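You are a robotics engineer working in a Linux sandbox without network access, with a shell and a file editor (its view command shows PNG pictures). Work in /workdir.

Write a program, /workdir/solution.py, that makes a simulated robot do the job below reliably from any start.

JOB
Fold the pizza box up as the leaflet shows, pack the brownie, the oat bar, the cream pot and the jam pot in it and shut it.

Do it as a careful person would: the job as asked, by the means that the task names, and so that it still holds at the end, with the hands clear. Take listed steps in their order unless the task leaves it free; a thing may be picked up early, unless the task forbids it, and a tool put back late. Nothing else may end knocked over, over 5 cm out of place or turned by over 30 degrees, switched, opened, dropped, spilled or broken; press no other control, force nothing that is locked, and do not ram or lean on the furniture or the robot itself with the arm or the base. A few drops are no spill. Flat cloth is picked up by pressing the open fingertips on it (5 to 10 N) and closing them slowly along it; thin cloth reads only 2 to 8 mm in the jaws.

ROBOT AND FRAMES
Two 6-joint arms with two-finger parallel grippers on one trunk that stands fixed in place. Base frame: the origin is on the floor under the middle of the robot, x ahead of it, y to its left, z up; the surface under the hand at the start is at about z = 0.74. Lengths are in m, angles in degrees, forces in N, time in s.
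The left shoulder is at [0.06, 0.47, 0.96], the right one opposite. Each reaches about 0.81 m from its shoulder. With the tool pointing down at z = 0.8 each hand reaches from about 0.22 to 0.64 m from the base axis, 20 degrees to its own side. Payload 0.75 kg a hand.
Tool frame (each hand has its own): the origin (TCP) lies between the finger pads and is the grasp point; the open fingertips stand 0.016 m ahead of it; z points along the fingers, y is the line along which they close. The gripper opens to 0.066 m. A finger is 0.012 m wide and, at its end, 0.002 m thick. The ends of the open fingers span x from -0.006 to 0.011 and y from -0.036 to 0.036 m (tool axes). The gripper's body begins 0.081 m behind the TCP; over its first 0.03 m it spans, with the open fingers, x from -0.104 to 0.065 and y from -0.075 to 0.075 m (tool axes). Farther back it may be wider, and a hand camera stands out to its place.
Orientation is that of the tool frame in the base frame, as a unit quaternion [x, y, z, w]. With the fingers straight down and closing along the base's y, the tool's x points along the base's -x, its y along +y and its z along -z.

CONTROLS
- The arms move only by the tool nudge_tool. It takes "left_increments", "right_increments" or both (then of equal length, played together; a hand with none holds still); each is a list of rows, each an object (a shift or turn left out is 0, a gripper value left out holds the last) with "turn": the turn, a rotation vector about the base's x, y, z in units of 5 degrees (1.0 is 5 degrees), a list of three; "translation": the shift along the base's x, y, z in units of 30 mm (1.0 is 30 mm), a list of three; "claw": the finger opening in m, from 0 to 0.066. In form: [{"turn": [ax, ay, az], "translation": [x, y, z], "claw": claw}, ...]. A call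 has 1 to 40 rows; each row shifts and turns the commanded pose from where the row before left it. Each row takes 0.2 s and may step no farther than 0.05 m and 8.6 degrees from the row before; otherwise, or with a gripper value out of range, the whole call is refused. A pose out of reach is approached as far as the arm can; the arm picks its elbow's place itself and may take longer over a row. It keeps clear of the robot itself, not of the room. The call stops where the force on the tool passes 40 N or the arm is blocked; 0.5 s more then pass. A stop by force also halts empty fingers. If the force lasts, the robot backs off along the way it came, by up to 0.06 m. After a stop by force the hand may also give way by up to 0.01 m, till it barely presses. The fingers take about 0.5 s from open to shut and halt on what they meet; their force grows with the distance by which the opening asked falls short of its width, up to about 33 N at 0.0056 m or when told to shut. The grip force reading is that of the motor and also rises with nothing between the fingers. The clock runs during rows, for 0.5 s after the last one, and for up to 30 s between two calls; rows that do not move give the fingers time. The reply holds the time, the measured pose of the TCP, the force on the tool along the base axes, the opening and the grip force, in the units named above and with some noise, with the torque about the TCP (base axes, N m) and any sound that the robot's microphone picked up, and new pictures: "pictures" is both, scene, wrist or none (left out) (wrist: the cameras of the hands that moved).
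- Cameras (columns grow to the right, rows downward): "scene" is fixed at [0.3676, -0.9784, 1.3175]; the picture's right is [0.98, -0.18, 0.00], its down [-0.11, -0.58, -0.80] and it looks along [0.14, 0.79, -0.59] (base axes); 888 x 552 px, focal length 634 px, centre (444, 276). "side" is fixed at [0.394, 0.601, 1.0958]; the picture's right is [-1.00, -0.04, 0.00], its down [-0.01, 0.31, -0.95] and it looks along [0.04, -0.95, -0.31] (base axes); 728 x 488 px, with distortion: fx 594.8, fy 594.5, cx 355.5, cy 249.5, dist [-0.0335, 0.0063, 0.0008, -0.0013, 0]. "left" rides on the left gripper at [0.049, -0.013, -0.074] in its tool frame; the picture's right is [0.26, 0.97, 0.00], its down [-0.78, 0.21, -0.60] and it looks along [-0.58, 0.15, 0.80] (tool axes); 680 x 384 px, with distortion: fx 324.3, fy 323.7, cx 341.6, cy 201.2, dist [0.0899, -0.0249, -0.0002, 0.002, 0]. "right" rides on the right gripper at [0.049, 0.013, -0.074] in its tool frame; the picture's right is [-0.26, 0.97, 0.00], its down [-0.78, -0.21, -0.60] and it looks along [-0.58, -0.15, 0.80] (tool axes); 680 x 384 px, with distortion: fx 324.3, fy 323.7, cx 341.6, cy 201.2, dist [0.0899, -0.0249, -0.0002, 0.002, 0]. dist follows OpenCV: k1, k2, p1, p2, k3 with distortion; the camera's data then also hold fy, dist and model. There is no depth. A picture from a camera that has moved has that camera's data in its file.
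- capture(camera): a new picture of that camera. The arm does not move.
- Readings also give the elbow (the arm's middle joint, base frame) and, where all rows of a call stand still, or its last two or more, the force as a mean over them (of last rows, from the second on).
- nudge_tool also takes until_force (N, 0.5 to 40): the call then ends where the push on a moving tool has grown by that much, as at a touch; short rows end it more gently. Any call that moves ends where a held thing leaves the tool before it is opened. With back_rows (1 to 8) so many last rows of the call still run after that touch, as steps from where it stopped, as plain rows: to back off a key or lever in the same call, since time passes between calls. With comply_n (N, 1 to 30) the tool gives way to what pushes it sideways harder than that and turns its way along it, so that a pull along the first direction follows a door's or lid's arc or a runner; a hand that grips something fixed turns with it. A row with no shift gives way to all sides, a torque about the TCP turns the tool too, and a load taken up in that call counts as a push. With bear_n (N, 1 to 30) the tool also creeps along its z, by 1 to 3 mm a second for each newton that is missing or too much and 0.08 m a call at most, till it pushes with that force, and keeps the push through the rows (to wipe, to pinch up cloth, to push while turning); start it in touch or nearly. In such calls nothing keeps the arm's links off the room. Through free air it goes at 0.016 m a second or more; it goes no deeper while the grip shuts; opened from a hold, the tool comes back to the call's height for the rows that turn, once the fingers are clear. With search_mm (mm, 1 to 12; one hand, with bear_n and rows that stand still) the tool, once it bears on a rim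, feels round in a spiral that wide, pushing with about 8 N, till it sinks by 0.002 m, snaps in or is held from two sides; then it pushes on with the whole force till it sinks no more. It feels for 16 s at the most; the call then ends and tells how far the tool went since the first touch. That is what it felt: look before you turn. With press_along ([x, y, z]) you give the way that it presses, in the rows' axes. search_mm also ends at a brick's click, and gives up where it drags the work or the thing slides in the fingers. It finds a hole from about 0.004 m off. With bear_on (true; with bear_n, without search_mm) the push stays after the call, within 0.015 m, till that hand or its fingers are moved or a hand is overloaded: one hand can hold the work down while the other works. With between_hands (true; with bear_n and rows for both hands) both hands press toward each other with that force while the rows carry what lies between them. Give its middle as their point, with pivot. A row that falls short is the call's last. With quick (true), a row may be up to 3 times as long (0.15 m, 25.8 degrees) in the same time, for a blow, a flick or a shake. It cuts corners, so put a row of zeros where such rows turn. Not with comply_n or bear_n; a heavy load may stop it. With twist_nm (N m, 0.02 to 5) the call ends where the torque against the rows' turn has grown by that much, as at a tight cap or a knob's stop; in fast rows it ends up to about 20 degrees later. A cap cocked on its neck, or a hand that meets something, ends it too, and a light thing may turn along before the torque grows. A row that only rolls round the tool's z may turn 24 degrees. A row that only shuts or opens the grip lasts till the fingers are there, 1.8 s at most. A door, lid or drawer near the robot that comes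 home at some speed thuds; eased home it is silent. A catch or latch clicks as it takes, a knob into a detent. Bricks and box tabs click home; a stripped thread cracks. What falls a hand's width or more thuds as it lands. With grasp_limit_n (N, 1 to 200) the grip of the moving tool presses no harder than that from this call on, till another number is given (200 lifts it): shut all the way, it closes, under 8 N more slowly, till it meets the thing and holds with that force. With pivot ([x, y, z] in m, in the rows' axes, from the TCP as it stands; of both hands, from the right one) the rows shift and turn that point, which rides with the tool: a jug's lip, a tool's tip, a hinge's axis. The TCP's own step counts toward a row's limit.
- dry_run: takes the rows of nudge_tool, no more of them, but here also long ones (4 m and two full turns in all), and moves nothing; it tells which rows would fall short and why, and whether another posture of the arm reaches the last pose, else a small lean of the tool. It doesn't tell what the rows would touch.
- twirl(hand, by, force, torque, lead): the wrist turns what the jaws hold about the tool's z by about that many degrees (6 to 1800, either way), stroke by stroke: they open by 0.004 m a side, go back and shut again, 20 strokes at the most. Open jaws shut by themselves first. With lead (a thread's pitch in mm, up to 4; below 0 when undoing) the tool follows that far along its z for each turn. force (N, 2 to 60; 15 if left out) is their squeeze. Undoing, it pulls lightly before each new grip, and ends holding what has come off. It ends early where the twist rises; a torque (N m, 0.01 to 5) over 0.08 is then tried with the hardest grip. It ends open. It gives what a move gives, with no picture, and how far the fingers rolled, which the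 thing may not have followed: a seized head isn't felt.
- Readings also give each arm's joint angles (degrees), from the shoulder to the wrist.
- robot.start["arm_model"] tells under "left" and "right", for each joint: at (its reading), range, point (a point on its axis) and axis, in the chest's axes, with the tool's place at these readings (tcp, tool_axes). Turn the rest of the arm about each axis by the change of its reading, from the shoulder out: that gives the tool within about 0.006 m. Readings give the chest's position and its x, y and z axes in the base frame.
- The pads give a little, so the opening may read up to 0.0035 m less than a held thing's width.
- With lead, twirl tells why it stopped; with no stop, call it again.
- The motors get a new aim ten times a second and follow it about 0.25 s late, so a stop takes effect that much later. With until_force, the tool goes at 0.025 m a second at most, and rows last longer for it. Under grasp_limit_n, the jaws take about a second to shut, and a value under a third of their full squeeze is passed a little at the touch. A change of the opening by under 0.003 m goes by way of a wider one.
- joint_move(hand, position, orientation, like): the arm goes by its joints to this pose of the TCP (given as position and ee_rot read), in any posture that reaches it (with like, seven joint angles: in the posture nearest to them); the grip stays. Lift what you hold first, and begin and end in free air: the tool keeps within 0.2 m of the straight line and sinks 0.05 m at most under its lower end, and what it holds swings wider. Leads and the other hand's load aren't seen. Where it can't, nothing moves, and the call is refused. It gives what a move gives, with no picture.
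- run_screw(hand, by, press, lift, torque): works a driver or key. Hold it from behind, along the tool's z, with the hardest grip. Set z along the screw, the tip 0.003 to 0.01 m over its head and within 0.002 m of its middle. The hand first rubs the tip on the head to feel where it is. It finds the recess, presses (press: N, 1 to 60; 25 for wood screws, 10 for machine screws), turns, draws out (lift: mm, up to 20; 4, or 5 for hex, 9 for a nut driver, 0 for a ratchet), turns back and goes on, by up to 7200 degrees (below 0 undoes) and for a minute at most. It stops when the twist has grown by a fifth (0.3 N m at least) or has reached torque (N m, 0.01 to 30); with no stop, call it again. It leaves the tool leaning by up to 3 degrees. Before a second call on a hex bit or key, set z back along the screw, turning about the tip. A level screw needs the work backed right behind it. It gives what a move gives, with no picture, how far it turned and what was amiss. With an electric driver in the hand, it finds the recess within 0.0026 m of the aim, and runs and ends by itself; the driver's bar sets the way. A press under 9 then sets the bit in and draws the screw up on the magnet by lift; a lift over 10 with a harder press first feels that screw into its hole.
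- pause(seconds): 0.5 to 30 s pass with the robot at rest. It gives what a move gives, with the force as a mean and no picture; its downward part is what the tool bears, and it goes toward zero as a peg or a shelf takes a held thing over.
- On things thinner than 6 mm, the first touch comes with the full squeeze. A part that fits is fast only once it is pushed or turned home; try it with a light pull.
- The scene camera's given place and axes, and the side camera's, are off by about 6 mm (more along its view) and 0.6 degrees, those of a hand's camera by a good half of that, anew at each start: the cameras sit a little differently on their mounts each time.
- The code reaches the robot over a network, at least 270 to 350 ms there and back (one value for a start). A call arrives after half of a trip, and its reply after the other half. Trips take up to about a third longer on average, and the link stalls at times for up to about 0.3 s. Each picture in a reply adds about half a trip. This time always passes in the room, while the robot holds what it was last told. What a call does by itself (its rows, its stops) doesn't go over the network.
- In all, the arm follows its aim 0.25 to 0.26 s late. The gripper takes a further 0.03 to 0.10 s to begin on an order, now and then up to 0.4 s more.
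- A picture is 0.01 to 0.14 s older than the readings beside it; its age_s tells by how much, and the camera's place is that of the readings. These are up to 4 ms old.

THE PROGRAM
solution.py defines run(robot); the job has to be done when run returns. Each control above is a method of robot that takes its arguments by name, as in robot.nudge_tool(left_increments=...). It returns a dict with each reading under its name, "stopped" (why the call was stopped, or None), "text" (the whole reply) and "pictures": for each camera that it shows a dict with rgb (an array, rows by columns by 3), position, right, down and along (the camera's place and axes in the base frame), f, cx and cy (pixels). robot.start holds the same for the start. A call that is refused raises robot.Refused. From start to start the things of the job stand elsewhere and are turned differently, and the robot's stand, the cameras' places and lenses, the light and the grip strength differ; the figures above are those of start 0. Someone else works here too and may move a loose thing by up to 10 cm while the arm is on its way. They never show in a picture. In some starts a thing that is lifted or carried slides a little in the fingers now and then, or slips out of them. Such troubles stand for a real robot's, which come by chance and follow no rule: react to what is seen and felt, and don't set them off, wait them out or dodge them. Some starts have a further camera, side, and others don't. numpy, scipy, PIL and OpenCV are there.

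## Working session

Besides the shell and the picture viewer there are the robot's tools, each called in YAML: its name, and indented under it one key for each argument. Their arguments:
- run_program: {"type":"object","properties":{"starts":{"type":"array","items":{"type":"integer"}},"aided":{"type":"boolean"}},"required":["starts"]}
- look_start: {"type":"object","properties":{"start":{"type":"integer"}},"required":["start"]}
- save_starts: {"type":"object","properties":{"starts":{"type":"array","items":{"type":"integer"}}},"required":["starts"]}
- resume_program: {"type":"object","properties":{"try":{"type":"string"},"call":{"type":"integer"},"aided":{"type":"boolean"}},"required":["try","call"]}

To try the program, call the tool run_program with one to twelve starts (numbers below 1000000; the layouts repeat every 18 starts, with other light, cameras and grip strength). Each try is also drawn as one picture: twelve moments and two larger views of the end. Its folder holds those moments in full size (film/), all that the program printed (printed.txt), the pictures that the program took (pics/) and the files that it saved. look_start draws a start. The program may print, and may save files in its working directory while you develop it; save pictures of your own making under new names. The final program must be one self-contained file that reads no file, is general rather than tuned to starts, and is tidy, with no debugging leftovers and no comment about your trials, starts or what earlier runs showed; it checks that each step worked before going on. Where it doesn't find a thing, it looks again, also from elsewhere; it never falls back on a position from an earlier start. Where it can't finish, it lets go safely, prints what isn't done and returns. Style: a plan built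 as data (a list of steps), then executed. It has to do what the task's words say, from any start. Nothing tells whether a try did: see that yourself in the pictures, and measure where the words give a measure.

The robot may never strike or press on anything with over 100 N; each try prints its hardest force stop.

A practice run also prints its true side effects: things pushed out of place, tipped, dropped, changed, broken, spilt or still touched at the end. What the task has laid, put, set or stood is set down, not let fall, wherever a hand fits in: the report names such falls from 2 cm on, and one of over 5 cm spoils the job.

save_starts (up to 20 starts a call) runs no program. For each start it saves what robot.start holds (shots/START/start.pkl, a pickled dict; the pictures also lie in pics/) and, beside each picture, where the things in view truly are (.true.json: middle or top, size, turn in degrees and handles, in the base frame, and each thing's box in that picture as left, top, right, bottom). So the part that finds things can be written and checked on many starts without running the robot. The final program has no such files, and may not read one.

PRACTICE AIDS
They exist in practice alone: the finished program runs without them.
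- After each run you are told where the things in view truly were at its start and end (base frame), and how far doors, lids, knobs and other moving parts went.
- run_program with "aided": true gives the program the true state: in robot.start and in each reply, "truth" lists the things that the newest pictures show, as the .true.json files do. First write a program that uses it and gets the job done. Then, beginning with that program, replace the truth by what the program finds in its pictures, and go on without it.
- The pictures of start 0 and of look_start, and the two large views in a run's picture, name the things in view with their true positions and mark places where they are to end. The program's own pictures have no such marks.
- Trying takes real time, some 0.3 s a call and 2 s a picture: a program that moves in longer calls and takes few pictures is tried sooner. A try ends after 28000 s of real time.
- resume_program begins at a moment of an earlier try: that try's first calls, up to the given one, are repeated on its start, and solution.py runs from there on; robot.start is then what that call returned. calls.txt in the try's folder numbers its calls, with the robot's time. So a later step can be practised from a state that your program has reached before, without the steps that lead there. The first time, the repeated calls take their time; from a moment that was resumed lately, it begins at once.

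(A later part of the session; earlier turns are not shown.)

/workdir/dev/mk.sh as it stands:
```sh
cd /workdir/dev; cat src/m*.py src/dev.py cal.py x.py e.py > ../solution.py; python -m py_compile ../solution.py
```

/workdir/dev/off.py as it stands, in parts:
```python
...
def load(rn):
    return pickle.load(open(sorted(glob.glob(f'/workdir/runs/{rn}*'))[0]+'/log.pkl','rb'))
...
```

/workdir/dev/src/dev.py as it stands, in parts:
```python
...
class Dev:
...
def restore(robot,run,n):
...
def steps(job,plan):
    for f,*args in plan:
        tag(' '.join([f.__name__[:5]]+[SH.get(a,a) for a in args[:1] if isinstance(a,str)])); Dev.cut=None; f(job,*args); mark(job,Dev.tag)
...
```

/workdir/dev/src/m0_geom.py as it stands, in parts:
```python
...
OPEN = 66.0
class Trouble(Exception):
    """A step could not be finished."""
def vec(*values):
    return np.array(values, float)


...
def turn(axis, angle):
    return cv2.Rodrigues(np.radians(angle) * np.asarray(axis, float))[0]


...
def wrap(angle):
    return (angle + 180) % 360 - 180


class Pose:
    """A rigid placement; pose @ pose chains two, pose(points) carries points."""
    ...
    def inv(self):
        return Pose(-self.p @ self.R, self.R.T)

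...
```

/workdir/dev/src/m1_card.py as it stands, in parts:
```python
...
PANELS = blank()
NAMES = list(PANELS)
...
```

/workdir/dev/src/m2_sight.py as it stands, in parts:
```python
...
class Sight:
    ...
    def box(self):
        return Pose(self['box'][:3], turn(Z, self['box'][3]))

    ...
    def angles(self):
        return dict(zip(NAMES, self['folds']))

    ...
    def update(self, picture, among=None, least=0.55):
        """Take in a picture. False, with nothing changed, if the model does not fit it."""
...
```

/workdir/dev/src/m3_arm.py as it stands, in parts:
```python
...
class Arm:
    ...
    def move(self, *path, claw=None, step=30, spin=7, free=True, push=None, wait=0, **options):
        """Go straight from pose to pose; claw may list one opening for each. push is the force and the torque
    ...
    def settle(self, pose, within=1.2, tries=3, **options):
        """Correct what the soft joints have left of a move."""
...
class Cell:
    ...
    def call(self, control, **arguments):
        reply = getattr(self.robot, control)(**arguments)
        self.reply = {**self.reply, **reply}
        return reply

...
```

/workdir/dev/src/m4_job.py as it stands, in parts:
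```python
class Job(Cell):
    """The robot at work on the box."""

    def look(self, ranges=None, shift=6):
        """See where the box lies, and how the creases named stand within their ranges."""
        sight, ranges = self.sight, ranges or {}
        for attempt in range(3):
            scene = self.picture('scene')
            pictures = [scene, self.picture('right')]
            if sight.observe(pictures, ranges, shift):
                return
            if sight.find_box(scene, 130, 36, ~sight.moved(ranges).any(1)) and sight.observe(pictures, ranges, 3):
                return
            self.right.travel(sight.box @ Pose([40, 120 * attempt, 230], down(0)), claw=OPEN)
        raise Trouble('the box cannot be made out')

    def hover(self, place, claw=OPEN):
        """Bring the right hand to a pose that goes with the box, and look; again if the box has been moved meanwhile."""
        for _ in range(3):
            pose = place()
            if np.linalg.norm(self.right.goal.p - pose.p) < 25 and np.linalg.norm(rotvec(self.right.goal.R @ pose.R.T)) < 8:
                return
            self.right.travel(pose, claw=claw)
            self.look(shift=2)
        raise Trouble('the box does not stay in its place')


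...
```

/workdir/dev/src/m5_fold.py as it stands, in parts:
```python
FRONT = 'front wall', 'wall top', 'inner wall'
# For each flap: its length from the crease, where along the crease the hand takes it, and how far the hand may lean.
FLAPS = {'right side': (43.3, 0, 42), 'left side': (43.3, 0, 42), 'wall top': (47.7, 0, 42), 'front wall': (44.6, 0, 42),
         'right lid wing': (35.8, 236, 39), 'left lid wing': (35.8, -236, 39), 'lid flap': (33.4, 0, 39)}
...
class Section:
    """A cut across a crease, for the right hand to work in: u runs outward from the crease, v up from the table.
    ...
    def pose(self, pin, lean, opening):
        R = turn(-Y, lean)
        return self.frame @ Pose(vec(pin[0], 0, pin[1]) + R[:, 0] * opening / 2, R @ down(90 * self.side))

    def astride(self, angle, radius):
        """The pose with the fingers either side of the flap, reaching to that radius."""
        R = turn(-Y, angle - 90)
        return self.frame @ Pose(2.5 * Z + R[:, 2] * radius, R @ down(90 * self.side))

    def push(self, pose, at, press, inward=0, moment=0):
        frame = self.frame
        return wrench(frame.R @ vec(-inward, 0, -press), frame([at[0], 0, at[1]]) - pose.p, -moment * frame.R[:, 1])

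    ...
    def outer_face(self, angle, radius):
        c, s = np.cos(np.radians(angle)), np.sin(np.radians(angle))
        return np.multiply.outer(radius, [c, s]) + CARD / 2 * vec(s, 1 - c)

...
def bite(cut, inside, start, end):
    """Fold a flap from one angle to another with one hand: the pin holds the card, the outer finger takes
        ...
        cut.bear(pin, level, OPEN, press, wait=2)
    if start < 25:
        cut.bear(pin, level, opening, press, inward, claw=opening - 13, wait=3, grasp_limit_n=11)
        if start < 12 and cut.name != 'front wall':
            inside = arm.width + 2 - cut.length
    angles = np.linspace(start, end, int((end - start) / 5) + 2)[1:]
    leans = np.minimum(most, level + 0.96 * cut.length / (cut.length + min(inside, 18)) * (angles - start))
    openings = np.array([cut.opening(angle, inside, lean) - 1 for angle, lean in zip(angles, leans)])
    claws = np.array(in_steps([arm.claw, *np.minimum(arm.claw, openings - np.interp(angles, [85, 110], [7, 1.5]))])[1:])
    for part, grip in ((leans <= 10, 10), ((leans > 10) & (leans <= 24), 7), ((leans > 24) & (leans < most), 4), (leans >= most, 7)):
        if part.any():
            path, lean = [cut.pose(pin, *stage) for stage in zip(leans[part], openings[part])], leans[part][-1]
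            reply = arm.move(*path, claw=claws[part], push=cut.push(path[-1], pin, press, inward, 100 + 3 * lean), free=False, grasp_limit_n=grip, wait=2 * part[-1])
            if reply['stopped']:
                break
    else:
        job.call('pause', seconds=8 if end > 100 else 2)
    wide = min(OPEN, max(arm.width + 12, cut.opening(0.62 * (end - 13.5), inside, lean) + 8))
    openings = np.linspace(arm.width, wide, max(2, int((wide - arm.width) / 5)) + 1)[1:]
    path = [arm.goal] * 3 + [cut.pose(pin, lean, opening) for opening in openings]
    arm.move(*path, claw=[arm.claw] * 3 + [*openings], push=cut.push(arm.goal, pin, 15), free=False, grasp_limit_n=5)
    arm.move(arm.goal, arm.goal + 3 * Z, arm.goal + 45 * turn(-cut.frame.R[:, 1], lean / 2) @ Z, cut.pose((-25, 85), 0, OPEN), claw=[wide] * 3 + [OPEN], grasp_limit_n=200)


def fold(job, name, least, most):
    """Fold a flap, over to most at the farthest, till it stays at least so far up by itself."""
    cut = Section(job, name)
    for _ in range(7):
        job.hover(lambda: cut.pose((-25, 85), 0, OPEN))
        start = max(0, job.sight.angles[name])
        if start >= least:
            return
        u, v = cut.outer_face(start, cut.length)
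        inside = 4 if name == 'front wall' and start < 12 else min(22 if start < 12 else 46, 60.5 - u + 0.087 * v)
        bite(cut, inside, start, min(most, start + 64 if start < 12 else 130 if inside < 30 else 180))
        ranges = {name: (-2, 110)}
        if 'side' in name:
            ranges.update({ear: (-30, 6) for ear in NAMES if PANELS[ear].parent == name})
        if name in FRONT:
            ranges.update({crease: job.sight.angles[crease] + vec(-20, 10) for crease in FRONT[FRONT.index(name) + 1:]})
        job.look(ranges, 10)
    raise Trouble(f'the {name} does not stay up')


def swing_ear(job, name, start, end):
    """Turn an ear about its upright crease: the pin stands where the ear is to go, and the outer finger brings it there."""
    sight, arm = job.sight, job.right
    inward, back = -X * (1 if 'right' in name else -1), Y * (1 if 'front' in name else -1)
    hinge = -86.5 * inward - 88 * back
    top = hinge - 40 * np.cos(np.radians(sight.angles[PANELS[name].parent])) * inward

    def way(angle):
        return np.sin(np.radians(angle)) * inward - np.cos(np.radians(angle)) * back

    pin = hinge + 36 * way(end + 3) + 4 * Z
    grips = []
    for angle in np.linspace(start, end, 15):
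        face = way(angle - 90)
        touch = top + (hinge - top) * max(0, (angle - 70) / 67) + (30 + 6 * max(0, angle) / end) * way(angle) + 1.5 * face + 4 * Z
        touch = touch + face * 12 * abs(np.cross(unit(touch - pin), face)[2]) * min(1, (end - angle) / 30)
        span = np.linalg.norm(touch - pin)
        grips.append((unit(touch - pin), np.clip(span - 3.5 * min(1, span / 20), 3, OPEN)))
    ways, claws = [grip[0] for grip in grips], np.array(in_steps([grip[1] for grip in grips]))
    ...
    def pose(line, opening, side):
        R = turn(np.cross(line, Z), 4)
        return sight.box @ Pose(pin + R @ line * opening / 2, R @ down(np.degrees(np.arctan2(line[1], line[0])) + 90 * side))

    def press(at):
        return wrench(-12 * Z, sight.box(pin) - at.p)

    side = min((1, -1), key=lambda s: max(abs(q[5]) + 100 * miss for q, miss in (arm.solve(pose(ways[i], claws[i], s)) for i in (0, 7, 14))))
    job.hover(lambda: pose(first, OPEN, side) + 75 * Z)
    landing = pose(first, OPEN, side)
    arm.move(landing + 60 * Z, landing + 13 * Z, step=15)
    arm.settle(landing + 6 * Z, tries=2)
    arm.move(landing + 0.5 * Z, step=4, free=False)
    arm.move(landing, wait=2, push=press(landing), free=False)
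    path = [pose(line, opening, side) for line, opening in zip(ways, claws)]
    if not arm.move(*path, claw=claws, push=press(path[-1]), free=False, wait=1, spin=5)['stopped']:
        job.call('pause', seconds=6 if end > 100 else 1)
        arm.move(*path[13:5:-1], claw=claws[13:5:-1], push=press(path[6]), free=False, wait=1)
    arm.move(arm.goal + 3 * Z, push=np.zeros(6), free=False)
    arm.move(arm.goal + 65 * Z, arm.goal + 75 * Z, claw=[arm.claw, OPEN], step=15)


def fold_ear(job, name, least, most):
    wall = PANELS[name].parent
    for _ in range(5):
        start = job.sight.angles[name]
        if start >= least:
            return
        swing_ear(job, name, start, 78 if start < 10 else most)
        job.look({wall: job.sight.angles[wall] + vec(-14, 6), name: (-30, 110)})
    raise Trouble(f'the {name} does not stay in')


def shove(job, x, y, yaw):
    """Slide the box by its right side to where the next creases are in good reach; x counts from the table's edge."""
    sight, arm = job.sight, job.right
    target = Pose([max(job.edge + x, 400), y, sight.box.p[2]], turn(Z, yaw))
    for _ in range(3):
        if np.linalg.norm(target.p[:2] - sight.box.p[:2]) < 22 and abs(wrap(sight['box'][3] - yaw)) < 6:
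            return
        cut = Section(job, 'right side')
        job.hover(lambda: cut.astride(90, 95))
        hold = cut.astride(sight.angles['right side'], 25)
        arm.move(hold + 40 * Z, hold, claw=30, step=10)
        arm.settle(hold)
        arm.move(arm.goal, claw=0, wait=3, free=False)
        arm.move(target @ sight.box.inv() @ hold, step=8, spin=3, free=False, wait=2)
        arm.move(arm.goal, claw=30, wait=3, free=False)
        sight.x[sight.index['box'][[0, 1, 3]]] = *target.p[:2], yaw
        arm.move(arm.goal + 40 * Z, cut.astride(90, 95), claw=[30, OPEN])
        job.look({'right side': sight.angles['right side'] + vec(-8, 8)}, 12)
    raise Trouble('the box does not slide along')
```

```bash
cd /workdir/runs; grep -l "pause" */calls.txt | while read f; do echo $f $(grep pause $f | tail -3 | cut -c1-60); done | tail -22; python - <<'E'
import pickle
log=pickle.load(open('/workdir/runs/053_start0/log.pkl','rb'))
for e in log:
    if e[3] in (105,133): print(e[1]['stopped'])
E
grep -h "rollin" 03*/printed.txt 040*/printed.txt | cut -c1-170 | tail -32
```

```text
032_start0/calls.txt 211 486.5 s pause 227 520.9 s pause 242 553.9 s pause
033_start0/calls.txt 211 486.5 s pause 227 520.9 s pause 242 553.9 s pause
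034_start0/calls.txt 211 486.5 s pause 227 520.9 s pause 242 553.9 s pause
035_start0/calls.txt 227 520.9 s pause 242 553.9 s pause 298 652.9 s pause
036_start0/calls.txt 242 553.9 s pause 298 652.9 s pause 334 714.2 s pause
037_start0/calls.txt 242 553.9 s pause 298 652.9 s pause 334 714.2 s pause
038_start0/calls.txt 242 553.9 s pause 298 652.9 s pause 334 714.2 s pause
040_start0/calls.txt 73 133.7 s pause 106 191.3 s pause
041_start0/calls.txt 106 191.3 s pause 124 224.8 s pause 141 258.3 s pause
042_start0/calls.txt 106 191.3 s pause 124 224.8 s pause 141 258.3 s pause
043_start0/calls.txt 106 191.3 s pause 124 224.8 s pause 141 258.3 s pause
044_start0/calls.txt 106 191.3 s pause 124 224.8 s pause 141 258.3 s pause
045_start0/calls.txt 106 191.3 s pause 124 224.8 s pause 141 258.3 s pause
046_start0/calls.txt 106 191.3 s pause 124 224.8 s pause 141 258.3 s pause
047_start0/calls.txt 106 191.3 s pause 124 224.8 s pause 141 258.3 s pause
048_start0/calls.txt 106 191.3 s pause 124 224.8 s pause 141 258.3 s pause
049_start0/calls.txt 180 360.4 s pause 206 409.6 s pause 220 436.3 s pause
049_start3/calls.txt 103 204.3 s pause 132 259.0 s pause 146 291.2 s pause
050_start0/calls.txt 42 88.0 s pause 56 119.3 s pause 87 172.2 s pause
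051_start0/calls.txt 100 201.7 s pause 116 235.7 s pause 128 265.6 s pause
052_start0/calls.txt 56 119.3 s pause 88 171.8 s pause 111 214.4 s pause
053_start0/calls.txt 89 175.2 s pause 118 233.9 s pause 132 266.0 s pause
stopped in row 11 (right hand): the held thing left the tool; the commanded pose is now the measured one
stopped in row 5 (right hand): the force on the tool passed its limit at 40 N (the readings are from after the stop); the commanded pose is now the measured one
346 rollin sweep 0.3 in(-2.2,71.7) out(57.3,98.9) u=0.0 F=[ 5. -1.] w=65.5 g=0 [56.6, 75.5, 0.6]
347 rollin sweep 0.7 in(-17.6,64.5) out(45.0,83.6) u=-2.8 F=[-3.  2.] w=65.5 g=0 [66.1, 81.3, 1.8]
348 rollin sweep 1.0 in(-36.3,51.6) out(29.6,52.4) u=-2.8 F=[-5.  6.] w=65.9 g=0 [83.3, 85.4, 4.4]
349 rollin down in(-37.0,42.9) out(28.9,42.7) u=-2.8 F=[-9. 23.] w=65.9 g=1 [83.8, 94.6, 7.0]
350 rollin close in(-30.9,43.1) out(9.4,43.6) u=3.4 F=[ 9. 11.] w=40.3 g=8 [83.5, 93.7, 8.6]
351 rollin (-30, 28) in(-26.9,43.5) out(5.7,44.2) u=1.3 F=[-6. 26.] w=32.6 g=13 [83.3, 94.8, 7.2]
352 rollin (-24, 24) in(-23.0,44.0) out(4.8,44.4) u=0.5 F=[-12.  30.] w=27.8 g=16 [84.1, 95.3, 6.0]
353 rollin (-18, 21) in(-16.4,44.3) out(6.5,44.8) u=1.9 F=[-11.  32.] w=22.9 g=19 [83.6, 96.1, 5.7]
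354 rollin (-12, 20) in(-9.6,45.1) out(6.7,45.5) u=1.9 F=[-9. 32.] w=16.3 g=17 [83.4, 97.0, 4.6]
355 rollin squeeze in(5.6,45.8) out(5.6,45.8) u=2.1 F=[-5. 24.] w=0.0 g=26 [82.7, 98.6, 0.3]
356 rollin open in(-9.4,45.7) out(29.8,47.4) u=-6.0 F=[ 1. 25.] w=39.2 g=0 [82.7, 98.5, 0.7]
365 rollin sweep 0.3 in(-6.2,51.5) out(59.7,50.6) u=-8.3 F=[6. 0.] w=65.9 g=0 [62.9, 89.2, 2.0, 79.7, 84.0, 88.1, 84.9]
366 rollin sweep 0.7 in(-20.2,49.7) out(45.7,48.8) u=-8.3 F=[6. 3.] w=65.9 g=0 [78.8, 88.8, 2.0, 82.7, 84.9, 109.5, 100.4]
367 rollin sweep 1.0 in(-32.1,45.3) out(33.4,44.9) u=-10.4 F=[8. 5.] w=65.5 g=0 [91.2, 89.6, 2.2, 91.0, 89.8, 125.4, 103.8]
368 rollin down in(-32.1,44.7) out(33.8,44.5) u=-10.4 F=[-1. 25.] w=65.9 g=0 [91.1, 90.1, 3.2, 91.8, 90.1, 125.7, 103.7]
369 rollin down in(-32.1,44.4) out(33.8,44.2) u=-10.4 F=[-6. 35.] w=65.9 g=0 [90.9, 90.5, 3.1, 91.8, 90.1, 125.4, 103.4]
```

```bash
cd /workdir/dev; python - <<'E'
p='src/m5_fold.py'; s=open(p).read()
s=s.replace("'wall top': (47.7, 0, 42), 'front wall': (44.6, 0, 42)","'inner wall': (40.7, 0, 42), 'front wall': (51.6, 0, 42)")
s=s.replace("np.interp(angles, [85, 110], [7, 1.5])","np.interp(angles, [85, 110], [7, 2.5])")
s=s.replace("cut.push(arm.goal, pin, 15)","cut.push(arm.goal, pin, 13)")
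a=s.index("def fold(job"); b=s.index("def swing_ear")
s=s[:a]+'''def fold(job, name, least, most):
    """Fold a flap, over to most at the farthest, till it stays at least so far up by itself."""
    for _ in range(8):
        if job.sight.angles[name] >= least:
            return
        keep_station(job)
        cut = Section(job, name)
        job.hover(lambda: cut.pose((-25, 85), 0, OPEN))
        start = max(0, job.sight.angles[name])
        u, v = cut.outer_face(start, cut.length)
        inside = 4.5 if name in FRONT and start < 12 else min(22 if start < 12 else 46, 60.5 - u + 0.087 * v)
        bite(cut, inside, start, min(most, start + 42 * (1 + min(inside, 18) / cut.length) + 4 if start < 12 else 130 if inside < 30 else 180))
        ranges = {name: (-2, 110)}
        if 'side' in name:
            ranges.update({ear: (-34, 4) for ear in NAMES if PANELS[ear].parent == name})
        if name == 'front wall':
            ranges['inner wall'] = job.sight.angles['inner wall'] + vec(-20, 16)
        job.look(ranges, 10)
    raise Trouble(f'the {name} does not stay up')


'''+s[b:]
s=s.replace("pin = hinge + 36 * way(end + 3) + 4 * Z","pin = hinge + 36 * way(end + 10) + 4 * Z")
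s=s.replace("""    if not arm.move(*path, claw=claws, push=press(path[-1]), free=False, wait=1, spin=5)['stopped']:
        job.call('pause', seconds=6 if end > 100 else 1)
        arm.move(*path[13:5:-1], claw=claws[13:5:-1], push=press(path[6]), free=False, wait=1)
""","""    arm.move(*path, claw=claws, push=press(path[-1]), free=False, wait=1, spin=5)
    job.call('pause', seconds=6 if end > 100 else 1)
    arm.move(*path[13:4:-1], claw=claws[13:4:-1], push=press(path[5]), free=False, wait=1)
""")
a=s.index("def fold_ear"); b=s.index("def shove")
s=s[:a]+'''def fold_ear(job, name, least, most):
    """Turn an ear in, over to most at the farthest, till it stays at least so far in by itself."""
    wall = PANELS[name].parent
    for _ in range(5):
        start = job.sight.angles[name]
        if start >= least:
            return
        keep_station(job)
        end = 78 if start < 12 else most
        swing_ear(job, name, min(start, -22) if start < 12 else start - 6, end)
        job.look({wall: job.sight.angles[wall] + vec(-14, 6), name: (start - 6, 0.62 * end + 10)})
    raise Trouble(f'the {name} does not stay in')


'''+s[b:]
a=s.index("def shove")
s=s[:a]+'''def set_station(job, x, y, yaw):
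    """Choose where the box is to lie for the next creases to be in good reach; x counts from the table's edge."""
    job.station = vec(max(job.edge + x, 400), y, yaw)


def keep_station(job):
    """Slide the box by its right side to its station, if it has strayed."""
    sight, arm = job.sight, job.right
    if job.station is None:
        return
    target = Pose([*job.station[:2], sight.box.p[2]], turn(Z, job.station[2]))
    for _ in range(4):
        if np.linalg.norm(target.p[:2] - sight.box.p[:2]) < 28 and abs(wrap(sight['box'][3] - job.station[2])) < 8:
            return
        cut = Section(job, 'right side')
        job.hover(lambda: cut.astride(90, 95))
        hold = cut.astride(sight.angles['right side'], 25)
        arm.move(hold + 40 * Z, hold, claw=30, step=10)
        arm.settle(hold)
        arm.move(arm.goal, claw=0, wait=3, free=False)
        arm.move(target @ sight.box.inv() @ hold, step=8, spin=3, free=False, wait=2)
        arm.move(arm.goal, claw=30, wait=3, free=False)
        sight.x[sight.index['box'][[0, 1, 3]]] = job.station
        arm.move(arm.goal + 40 * Z, cut.astride(90, 95), claw=[30, OPEN])
        job.look({'right side': sight.angles['right side'] + vec(-8, 8)}, 12)
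    raise Trouble('the box does not slide along')
'''
open(p,'w').write(s)
p='src/m4_job.py'; s=open(p).read()
s=s.replace('''    """The robot at work on the box."""
''','''    """The robot at work on the box."""
    edge = station = None
''')
open(p,'w').write(s)
E
cat > e.py <<'E'
def main(robot):
    job=restore(robot,'051_start0',132); set_station(job,105,-275,170)
    steps(job,[(fold,'left side',88,156),(fold_ear,'right front ear',66,125),(fold_ear,'left front ear',66,125),(fold_ear,'left back ear',70,130),(fold_ear,'right back ear',70,130)])
    Dev.loud=True; Dev.show=FRONT
    steps(job,[(fold,'inner wall',68,135),(fold,'front wall',48,92)])
E
sh mk.sh
```

```text
(no output)
```

resume_program:
  try: "051_start0"
  call: 132
  aided: true

```text
start 0: the program ran to its end; ended at 562 s after 137 calls; force stops 0; side effects: none; picture: runs/054_start0/film.png
truly, at the start (base frame, m): pizza box middle [0.462, -0.25, 0.741], turned 169.0 degrees; brownie middle [0.557, 0.09, 0.757], turned -98.0 degrees; pizza box inside top [0.462, -0.252, 0.743], turned 169.0 degrees; oat bar middle [0.535, 0.0, 0.755], turned -15.0 degrees; cream pot middle [0.449, 0.113, 0.755], turned -102.0 degrees; jam pot middle [0.431, 0.025, 0.755], turned -102.0 degrees; pizza box right side middle [0.356, -0.23, 0.741], turned to 0.0 degrees (shut 90.0, open 0.0); pizza box right front ear middle [0.378, -0.116, 0.741], turned to -0.0 degrees (shut 90.0, open 0.0); pizza box front wall middle [0.484, -0.139, 0.741], turned to -0.0 degrees (shut 90.0, open 0.0); pizza box wall top middle [0.488, -0.114, 0.741], turned to 0.0 degrees (shut 90.0, open 0.0); pizza box right back ear middle [0.335, -0.34, 0.741], turned to 0.0 degrees (shut 90.0, open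 0.0); pizza box back wall middle [0.441, -0.361, 0.741], turned to -0.0 degrees (shut 90.0, open 0.0); pizza box inner wall middle [0.493, -0.09, 0.741], turned to 0.0 degrees (shut 90.0, open 0.0); snack tray middle [0.494, 0.057, 0.742], turned -102.0 degrees; pizza box left side middle [0.569, -0.27, 0.741], turned to 0.0 degrees (shut 90.0, open 0.0); pizza box left front ear middle [0.59, -0.157, 0.741], turned to -0.0 degrees (shut 90.0, open 0.0)
truly, at the end (base frame, m): pizza box middle [0.421, -0.279, 0.741], turned 170.0 degrees; brownie middle [0.557, 0.09, 0.757], turned -98.0 degrees; pizza box inside top [0.42, -0.281, 0.743], turned 170.0 degrees; oat bar middle [0.535, 0.0, 0.755], turned -15.0 degrees; cream pot middle [0.449, 0.113, 0.755], turned -102.0 degrees; jam pot middle [0.431, 0.025, 0.755], turned -102.0 degrees; pizza box left side middle [0.506, -0.295, 0.763], turned to 88.3 degrees (shut 90.0, open 0.0); pizza box left front ear middle [0.534, -0.184, 0.763], turned to -15.0 degrees (shut 90.0, open 0.0); pizza box left back ear middle [0.492, -0.406, 0.763], turned to -15.0 degrees (shut 90.0, open 0.0); pizza box front wall middle [0.441, -0.168, 0.742], turned to 0.8 degrees (shut 90.0, open 0.0); pizza box back wall middle [0.4, -0.391, 0.741], turned to -0.0 degrees (shut 90.0, open 0.0); pizza box wall top middle [0.445, -0.144, 0.742], turned to -0.1 degrees (shut 90.0, open 0.0); pizza box right side middle [0.335, -0.264, 0.763], turned to 87.7 degrees (shut 90.0, open 0.0); pizza box inner wall middle [0.45, -0.119, 0.742], turned to -0.1 degrees (shut 90.0, open 0.0); pizza box right front ear middle [0.345, -0.15, 0.763], turned to -23.2 degrees (shut 90.0, open 0.0); pizza box right back ear middle [0.305, -0.371, 0.762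], turned to -23.2 degrees (shut 90.0, open 0.0)
truly, parts that move: pizza box right side turns from 90 (shut) to 0 (open) degrees: 0 at the start, 0 to 89.4 on the way, 87.7 at the end; pizza box right front ear turns from 90 (shut) to 0 (open) degrees: -0 at the start, -23.4 to -0 on the way, -23.2 at the end; pizza box front wall turns from 90 (shut) to 0 (open) degrees: -0 at the start, -0 to 0.8 on the way, 0.8 at the end; pizza box wall top turns from 90 (shut) to 0 (open) degrees: 0 at the start, -0.1 to 0 on the way, -0.1 at the end; pizza box right back ear turns from 90 (shut) to 0 (open) degrees: 0 at the start, -23.4 to 0 on the way, -23.2 at the end; pizza box back wall turns from 90 (shut) to 0 (open) degrees: -0 at the start, -0 to 0.6 on the way, -0 at the end; pizza box inner wall turns from 90 (shut) to 0 (open) degrees: 0 at the start, -0.1 to 0 on the way, -0.1 at the end; pizza box left side turns from 90 (shut) to 0 (open) degrees: 0 at the start, 0 to 147.8 on the way, 88.3 at the end
  see 145 fold LS  RS=88/89 box=[ 440. -273.  170.] e=[ 0.6 -0.4] t=292
  see 161 fold LS  LS=87/88 LFE=-9/-12 LBE=-12/-12 box=[ 433. -274.  170.] e=[ 0.2 -0.4] t=324
  see 174 fold LS  LS=87/88 LFE=-9/-12 LBE=-12/-12 box=[ 428. -275.  170.] e=[ 0.  -0.3] t=354
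  see 187 fold LS  LS=87/88 LFE=-9/-12 LBE=-12/-12 box=[ 422. -276.  170.] e=[0.3 0.1] t=384
  see 200 fold LS  LS=87/88 LFE=-9/-12 LBE=-12/-12 box=[ 415. -277.  170.] e=[0.7 0.1] t=414
  see 214 fold LS  LS=87/88 LFE=-9/-12 LBE=-12/-12 box=[ 409. -277.  170.] e=[ 0.1 -0.3] t=445
  see 228 fold LS  LS=87/88 LFE=-10/-13 LBE=-13/-13 box=[ 401. -278.  170.] e=[ 0.4 -0.7] t=477
  see 239 fold LS  RS=87/88 box=[ 439. -278.  169.] e=[ 0.6 -0.8] t=495
  see 255 fold LS  LS=87/88 LFE=-9/-13 LBE=-13/-13 box=[ 431. -279.  169.] e=[0.9 0.3] t=530
  see 269 fold LS  LS=88/88 LFE=4/-15 LBE=-15/-15 box=[ 421. -280.  170.] e=[ 0. -1.] t=561
TROUBLE 269 fold LS the left side does not stay up
END FW=1 LBE=-15 LFE=-15 LS=88 RBE=-23 RFE=-23 RS=88 box=[ 421. -279.  741.] 170.0 tilt=0
```

```bash
cd /workdir/runs; head -60 054_start0/printed.txt | cut -c1-200
```

```text
  see 145 fold LS  RS=88/89 box=[ 440. -273.  170.] e=[ 0.6 -0.4] t=292
  see 161 fold LS  LS=87/88 LFE=-9/-12 LBE=-12/-12 box=[ 433. -274.  170.] e=[ 0.2 -0.4] t=324
  see 174 fold LS  LS=87/88 LFE=-9/-12 LBE=-12/-12 box=[ 428. -275.  170.] e=[ 0.  -0.3] t=354
  see 187 fold LS  LS=87/88 LFE=-9/-12 LBE=-12/-12 box=[ 422. -276.  170.] e=[0.3 0.1] t=384
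  see 200 fold LS  LS=87/88 LFE=-9/-12 LBE=-12/-12 box=[ 415. -277.  170.] e=[0.7 0.1] t=414
  see 214 fold LS  LS=87/88 LFE=-9/-12 LBE=-12/-12 box=[ 409. -277.  170.] e=[ 0.1 -0.3] t=445
  see 228 fold LS  LS=87/88 LFE=-10/-13 LBE=-13/-13 box=[ 401. -278.  170.] e=[ 0.4 -0.7] t=477
  see 239 fold LS  RS=87/88 box=[ 439. -278.  169.] e=[ 0.6 -0.8] t=495
  see 255 fold LS  LS=87/88 LFE=-9/-13 LBE=-13/-13 box=[ 431. -279.  169.] e=[0.9 0.3] t=530
  see 269 fold LS  LS=88/88 LFE=4/-15 LBE=-15/-15 box=[ 421. -280.  170.] e=[ 0. -1.] t=561
TROUBLE 269 fold LS the left side does not stay up
END FW=1 LBE=-15 LFE=-15 LS=88 RBE=-23 RFE=-23 RS=88 box=[ 421. -279.  741.] 170.0 tilt=0
```

```bash
cd /workdir/dev; cat > e.py <<'E'
def main(robot):
    job=restore(robot,'054_start0',161); set_station(job,105,-275,170)
    steps(job,[(fold_ear,'right front ear',62,125),(fold_ear,'left front ear',62,125),(fold_ear,'left back ear',66,130),(fold_ear,'right back ear',66,130)])
    Dev.loud=True; Dev.show=FRONT
    steps(job,[(fold,'inner wall',66,135),(fold,'front wall',48,92)])
E
sh mk.sh
```

```text
(no output)
```

resume_program:
  try: "054_start0"
  call: 161
  aided: true

```text
start 0: the program ran to its end; ended at 914 s after 326 calls; force stops 0; side effects: none; picture: runs/055_start0/film.png
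truly, at the start (base frame, m): pizza box middle [0.462, -0.25, 0.741], turned 169.0 degrees; brownie middle [0.557, 0.09, 0.757], turned -98.0 degrees; pizza box inside top [0.462, -0.252, 0.743], turned 169.0 degrees; oat bar middle [0.535, 0.0, 0.755], turned -15.0 degrees; cream pot middle [0.449, 0.113, 0.755], turned -102.0 degrees; jam pot middle [0.431, 0.025, 0.755], turned -102.0 degrees; pizza box right side middle [0.356, -0.23, 0.741], turned to 0.0 degrees (shut 90.0, open 0.0); pizza box right front ear middle [0.378, -0.116, 0.741], turned to -0.0 degrees (shut 90.0, open 0.0); pizza box front wall middle [0.484, -0.139, 0.741], turned to -0.0 degrees (shut 90.0, open 0.0); pizza box wall top middle [0.488, -0.114, 0.741], turned to 0.0 degrees (shut 90.0, open 0.0); pizza box right back ear middle [0.335, -0.34, 0.741], turned to 0.0 degrees (shut 90.0, open 0.0); pizza box back wall middle [0.441, -0.361, 0.741], turned to -0.0 degrees (shut 90.0, open 0.0); pizza box inner wall middle [0.493, -0.09, 0.741], turned to 0.0 degrees (shut 90.0, open 0.0); snack tray middle [0.494, 0.057, 0.742], turned -102.0 degrees; pizza box left side middle [0.569, -0.27, 0.741], turned to 0.0 degrees (shut 90.0, open 0.0); pizza box left front ear middle [0.59, -0.157, 0.741], turned to -0.0 degrees (shut 90.0, open 0.0)
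truly, at the end (base frame, m): pizza box middle [0.426, -0.307, 0.742], turned 169.0 degrees; brownie middle [0.557, 0.09, 0.757], turned -98.0 degrees; pizza box inside top [0.425, -0.309, 0.743], turned 169.0 degrees; oat bar middle [0.535, 0.0, 0.755], turned -15.0 degrees; cream pot middle [0.449, 0.113, 0.755], turned -102.0 degrees; jam pot middle [0.431, 0.025, 0.755], turned -102.0 degrees; pizza box left front ear middle [0.509, -0.226, 0.768], turned to 72.7 degrees (shut 90.0, open 0.0); pizza box front wall middle [0.448, -0.196, 0.742], turned to 0.0 degrees (shut 90.0, open 0.0); pizza box inner wall middle [0.457, -0.15, 0.75], turned to 23.9 degrees (shut 90.0, open 0.0); pizza box wall top middle [0.452, -0.172, 0.741], turned to -0.0 degrees (shut 90.0, open 0.0); pizza box right front ear middle [0.383, -0.203, 0.765], turned to 77.5 degrees (shut 90.0, open 0.0); pizza box left side middle [0.515, -0.325, 0.763], turned to 77.1 degrees (shut 90.0, open 0.0); pizza box right side middle [0.339, -0.29, 0.763], turned to 85.6 degrees (shut 90.0, open 0.0); pizza box left back ear middle [0.474, -0.412, 0.768], turned to 78.3 degrees (shut 90.0, open 0.0); pizza box right back ear middle [0.344, -0.388, 0.765], turned to 74.4 degrees (shut 90.0, open 0.0); pizza box back wall middle [0.404, -0.419, 0.742], turned to -0.2 degrees (shut 90.0, open 0.0)
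truly, parts that move: pizza box right side turns from 90 (shut) to 0 (open) degrees: 0 at the start, 0 to 90.7 on the way, 85.6 at the end; pizza box right front ear turns from 90 (shut) to 0 (open) degrees: -0 at the start, -23.3 to 133.8 on the way, 77.5 at the end; pizza box front wall turns from 90 (shut) to 0 (open) degrees: -0 at the start, -3.3 to 0.6 on the way, 0 at the end; pizza box wall top turns from 90 (shut) to 0 (open) degrees: 0 at the start, -5 to 11.1 on the way, -0 at the end; pizza box right back ear turns from 90 (shut) to 0 (open) degrees: 0 at the start, -23.3 to 128.1 on the way, 74.4 at the end; pizza box back wall turns from 90 (shut) to 0 (open) degrees: -0 at the start, -0.5 to 1 on the way, -0.2 at the end; pizza box inner wall turns from 90 (shut) to 0 (open) degrees: 0 at the start, 0 to 139.1 on the way, 23.9 at the end; pizza box left side turns from 90 (shut) to 0 (open) degrees: 0 at the start, 0 to 146.8 on the way, 77.1 at the end
7 q4=76,37 w=40.0 g=0   FW=0.0 WT=0.2 IW=24.0
442 fold FW r in[-1.6  4.5] out[35.5 38.4] F=[-5.  7. 18.] slid=-17 q4=77,37 w=50.3 g=0   FW=0.0 WT=0.2 IW=24.0
  see 445 fold FW  FW=-0/0 IW=26/24 box=[ 422. -311.  169.] e=[-0.8 -0.1] t=841
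451 fold FW r in[-0.2 26.7] out[ 1.7 26.6] F=[3. 3. 1.] slid=-2 q4=-8,33 w=1.9 g=33   FW=0.0 WT=0.2 IW=24.0
452 fold FW r in[-7.5 27.1] out[-5.6 27. ] F=[4. 5. 3.] slid=-10 q4=-7,37 w=1.9 g=34   FW=0.0 WT=0.2 IW=24.0
453 fold FW r in[-21.1  28.1] out[ 8.8 25.9] F=[ 1.  1. -0.] slid=-9 q4=-7,37 w=30.0 g=0   FW=0.0 WT=0.2 IW=24.0
  see 456 fold FW  RS=85/86 box=[ 438. -276.  170.] e=[ 0.1 -0.2] t=860
463 fold FW r in[-4.3  6.7] out[61.5  4.8] F=[-8.  7.  4.] slid=0 q4=-3,60 w=65.9 g=0   FW=-0.9 WT=-2.3 IW=9.6
464 fold FW r in[-3.4  4.6] out[62.1  3. ] F=[ 2. -1. 22.] slid=1 q4=-3,60 w=65.5 g=0   FW=-1.4 WT=-3.0 IW=4.2
465 fold FW r in[-0.4  3.8] out[54.  3.] F=[16. -8. 22.] slid=-8 q4=-2,59 w=54.4 g=5   FW=-0.3 WT=-3.3 IW=3.6
466 fold FW r in[1.1 3.2] out[42.6  8. ] F=[13. -6. 21.] slid=-12 q4=5,49 w=41.8 g=0   FW=0.1 WT=-0.1 IW=23.6
467 fold FW r in[-1.6  3.6] out[36.4 17.2] F=[ 8. -3. 21.] slid=-15 q4=24,37 w=40.3 g=0   FW=0.1 WT=-0.0 IW=23.9
468 fold FW r in[-4.   4.4] out[26.  30.8] F=[ 9. -4. 18.] slid=-17 q4=74,36 w=40.0 g=0   FW=0.0 WT=0.0 IW=23.9
470 fold FW r in[-5.   4.5] out[32.5 38. ] F=[-6.  8. 15.] slid=-18 q4=74,37 w=50.3 g=0   FW=0.1 WT=0.0 IW=23.9
  see 473 fold FW  FW=-0/0 IW=26/24 box=[ 432. -293.  169.] e=[-0.3  0.2] t=890
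477 fold FW r in[-5.2  6.8] out[60.7  4.6] F=[-1.  3.  6.] slid=-0 q4=-3,57 w=65.9 g=0   FW=-0.7 WT=-2.3 IW=7.6
478 fold FW r in[-4.8  4.6] out[61.1  2.8] F=[-1. -1. 28.] slid=1 q4=-3,57 w=65.9 g=0   FW=-1.4 WT=-3.0 IW=4.2
479 fold FW r in[-0.7  4. ] out[54.7  3.2] F=[16. -8. 20.] slid=-6 q4=-2,56 w=55.5 g=4   FW=-0.4 WT=-3.3 IW=3.6
480 fold FW r in[0.8 3.5] out[41.3  7.9] F=[13. -6. 22.] slid=-11 q4=5,48 w=40.7 g=0   FW=0.1 WT=-0.1 IW=23.5
481 fold FW r in[0.2 3.6] out[38.  16.9] F=[12. -6. 19.] slid=-11 q4=25,36 w=40.0 g=0   FW=0.1 WT=-0.1 IW=23.8
482 fold FW r in[-3.4  4.6] out[26.6 31. ] F=[ 8. -5. 19.] slid=-14 q4=75,36 w=40.0 g=0   FW=0.1 WT=-0.0 IW=23.9
484 fold FW r in[-3.9  4.8] out[33.2 38.3] F=[-4.  7. 15.] slid=-15 q4=76,37 w=50.0 g=0   FW=0.1 WT=-0.0 IW=23.9
  see 487 fold FW  FW=-0/0 IW=26/24 box=[ 425. -307.  169.] e=[-0.7 -0. ] t=913
TROUBLE 487 fold FW the front wall does not stay up
END IW=24 LBE=78 LFE=73 LS=77 RBE=74 RFE=78 RS=86 box=[ 426. -307.  742.] 169.0 tilt=0
```

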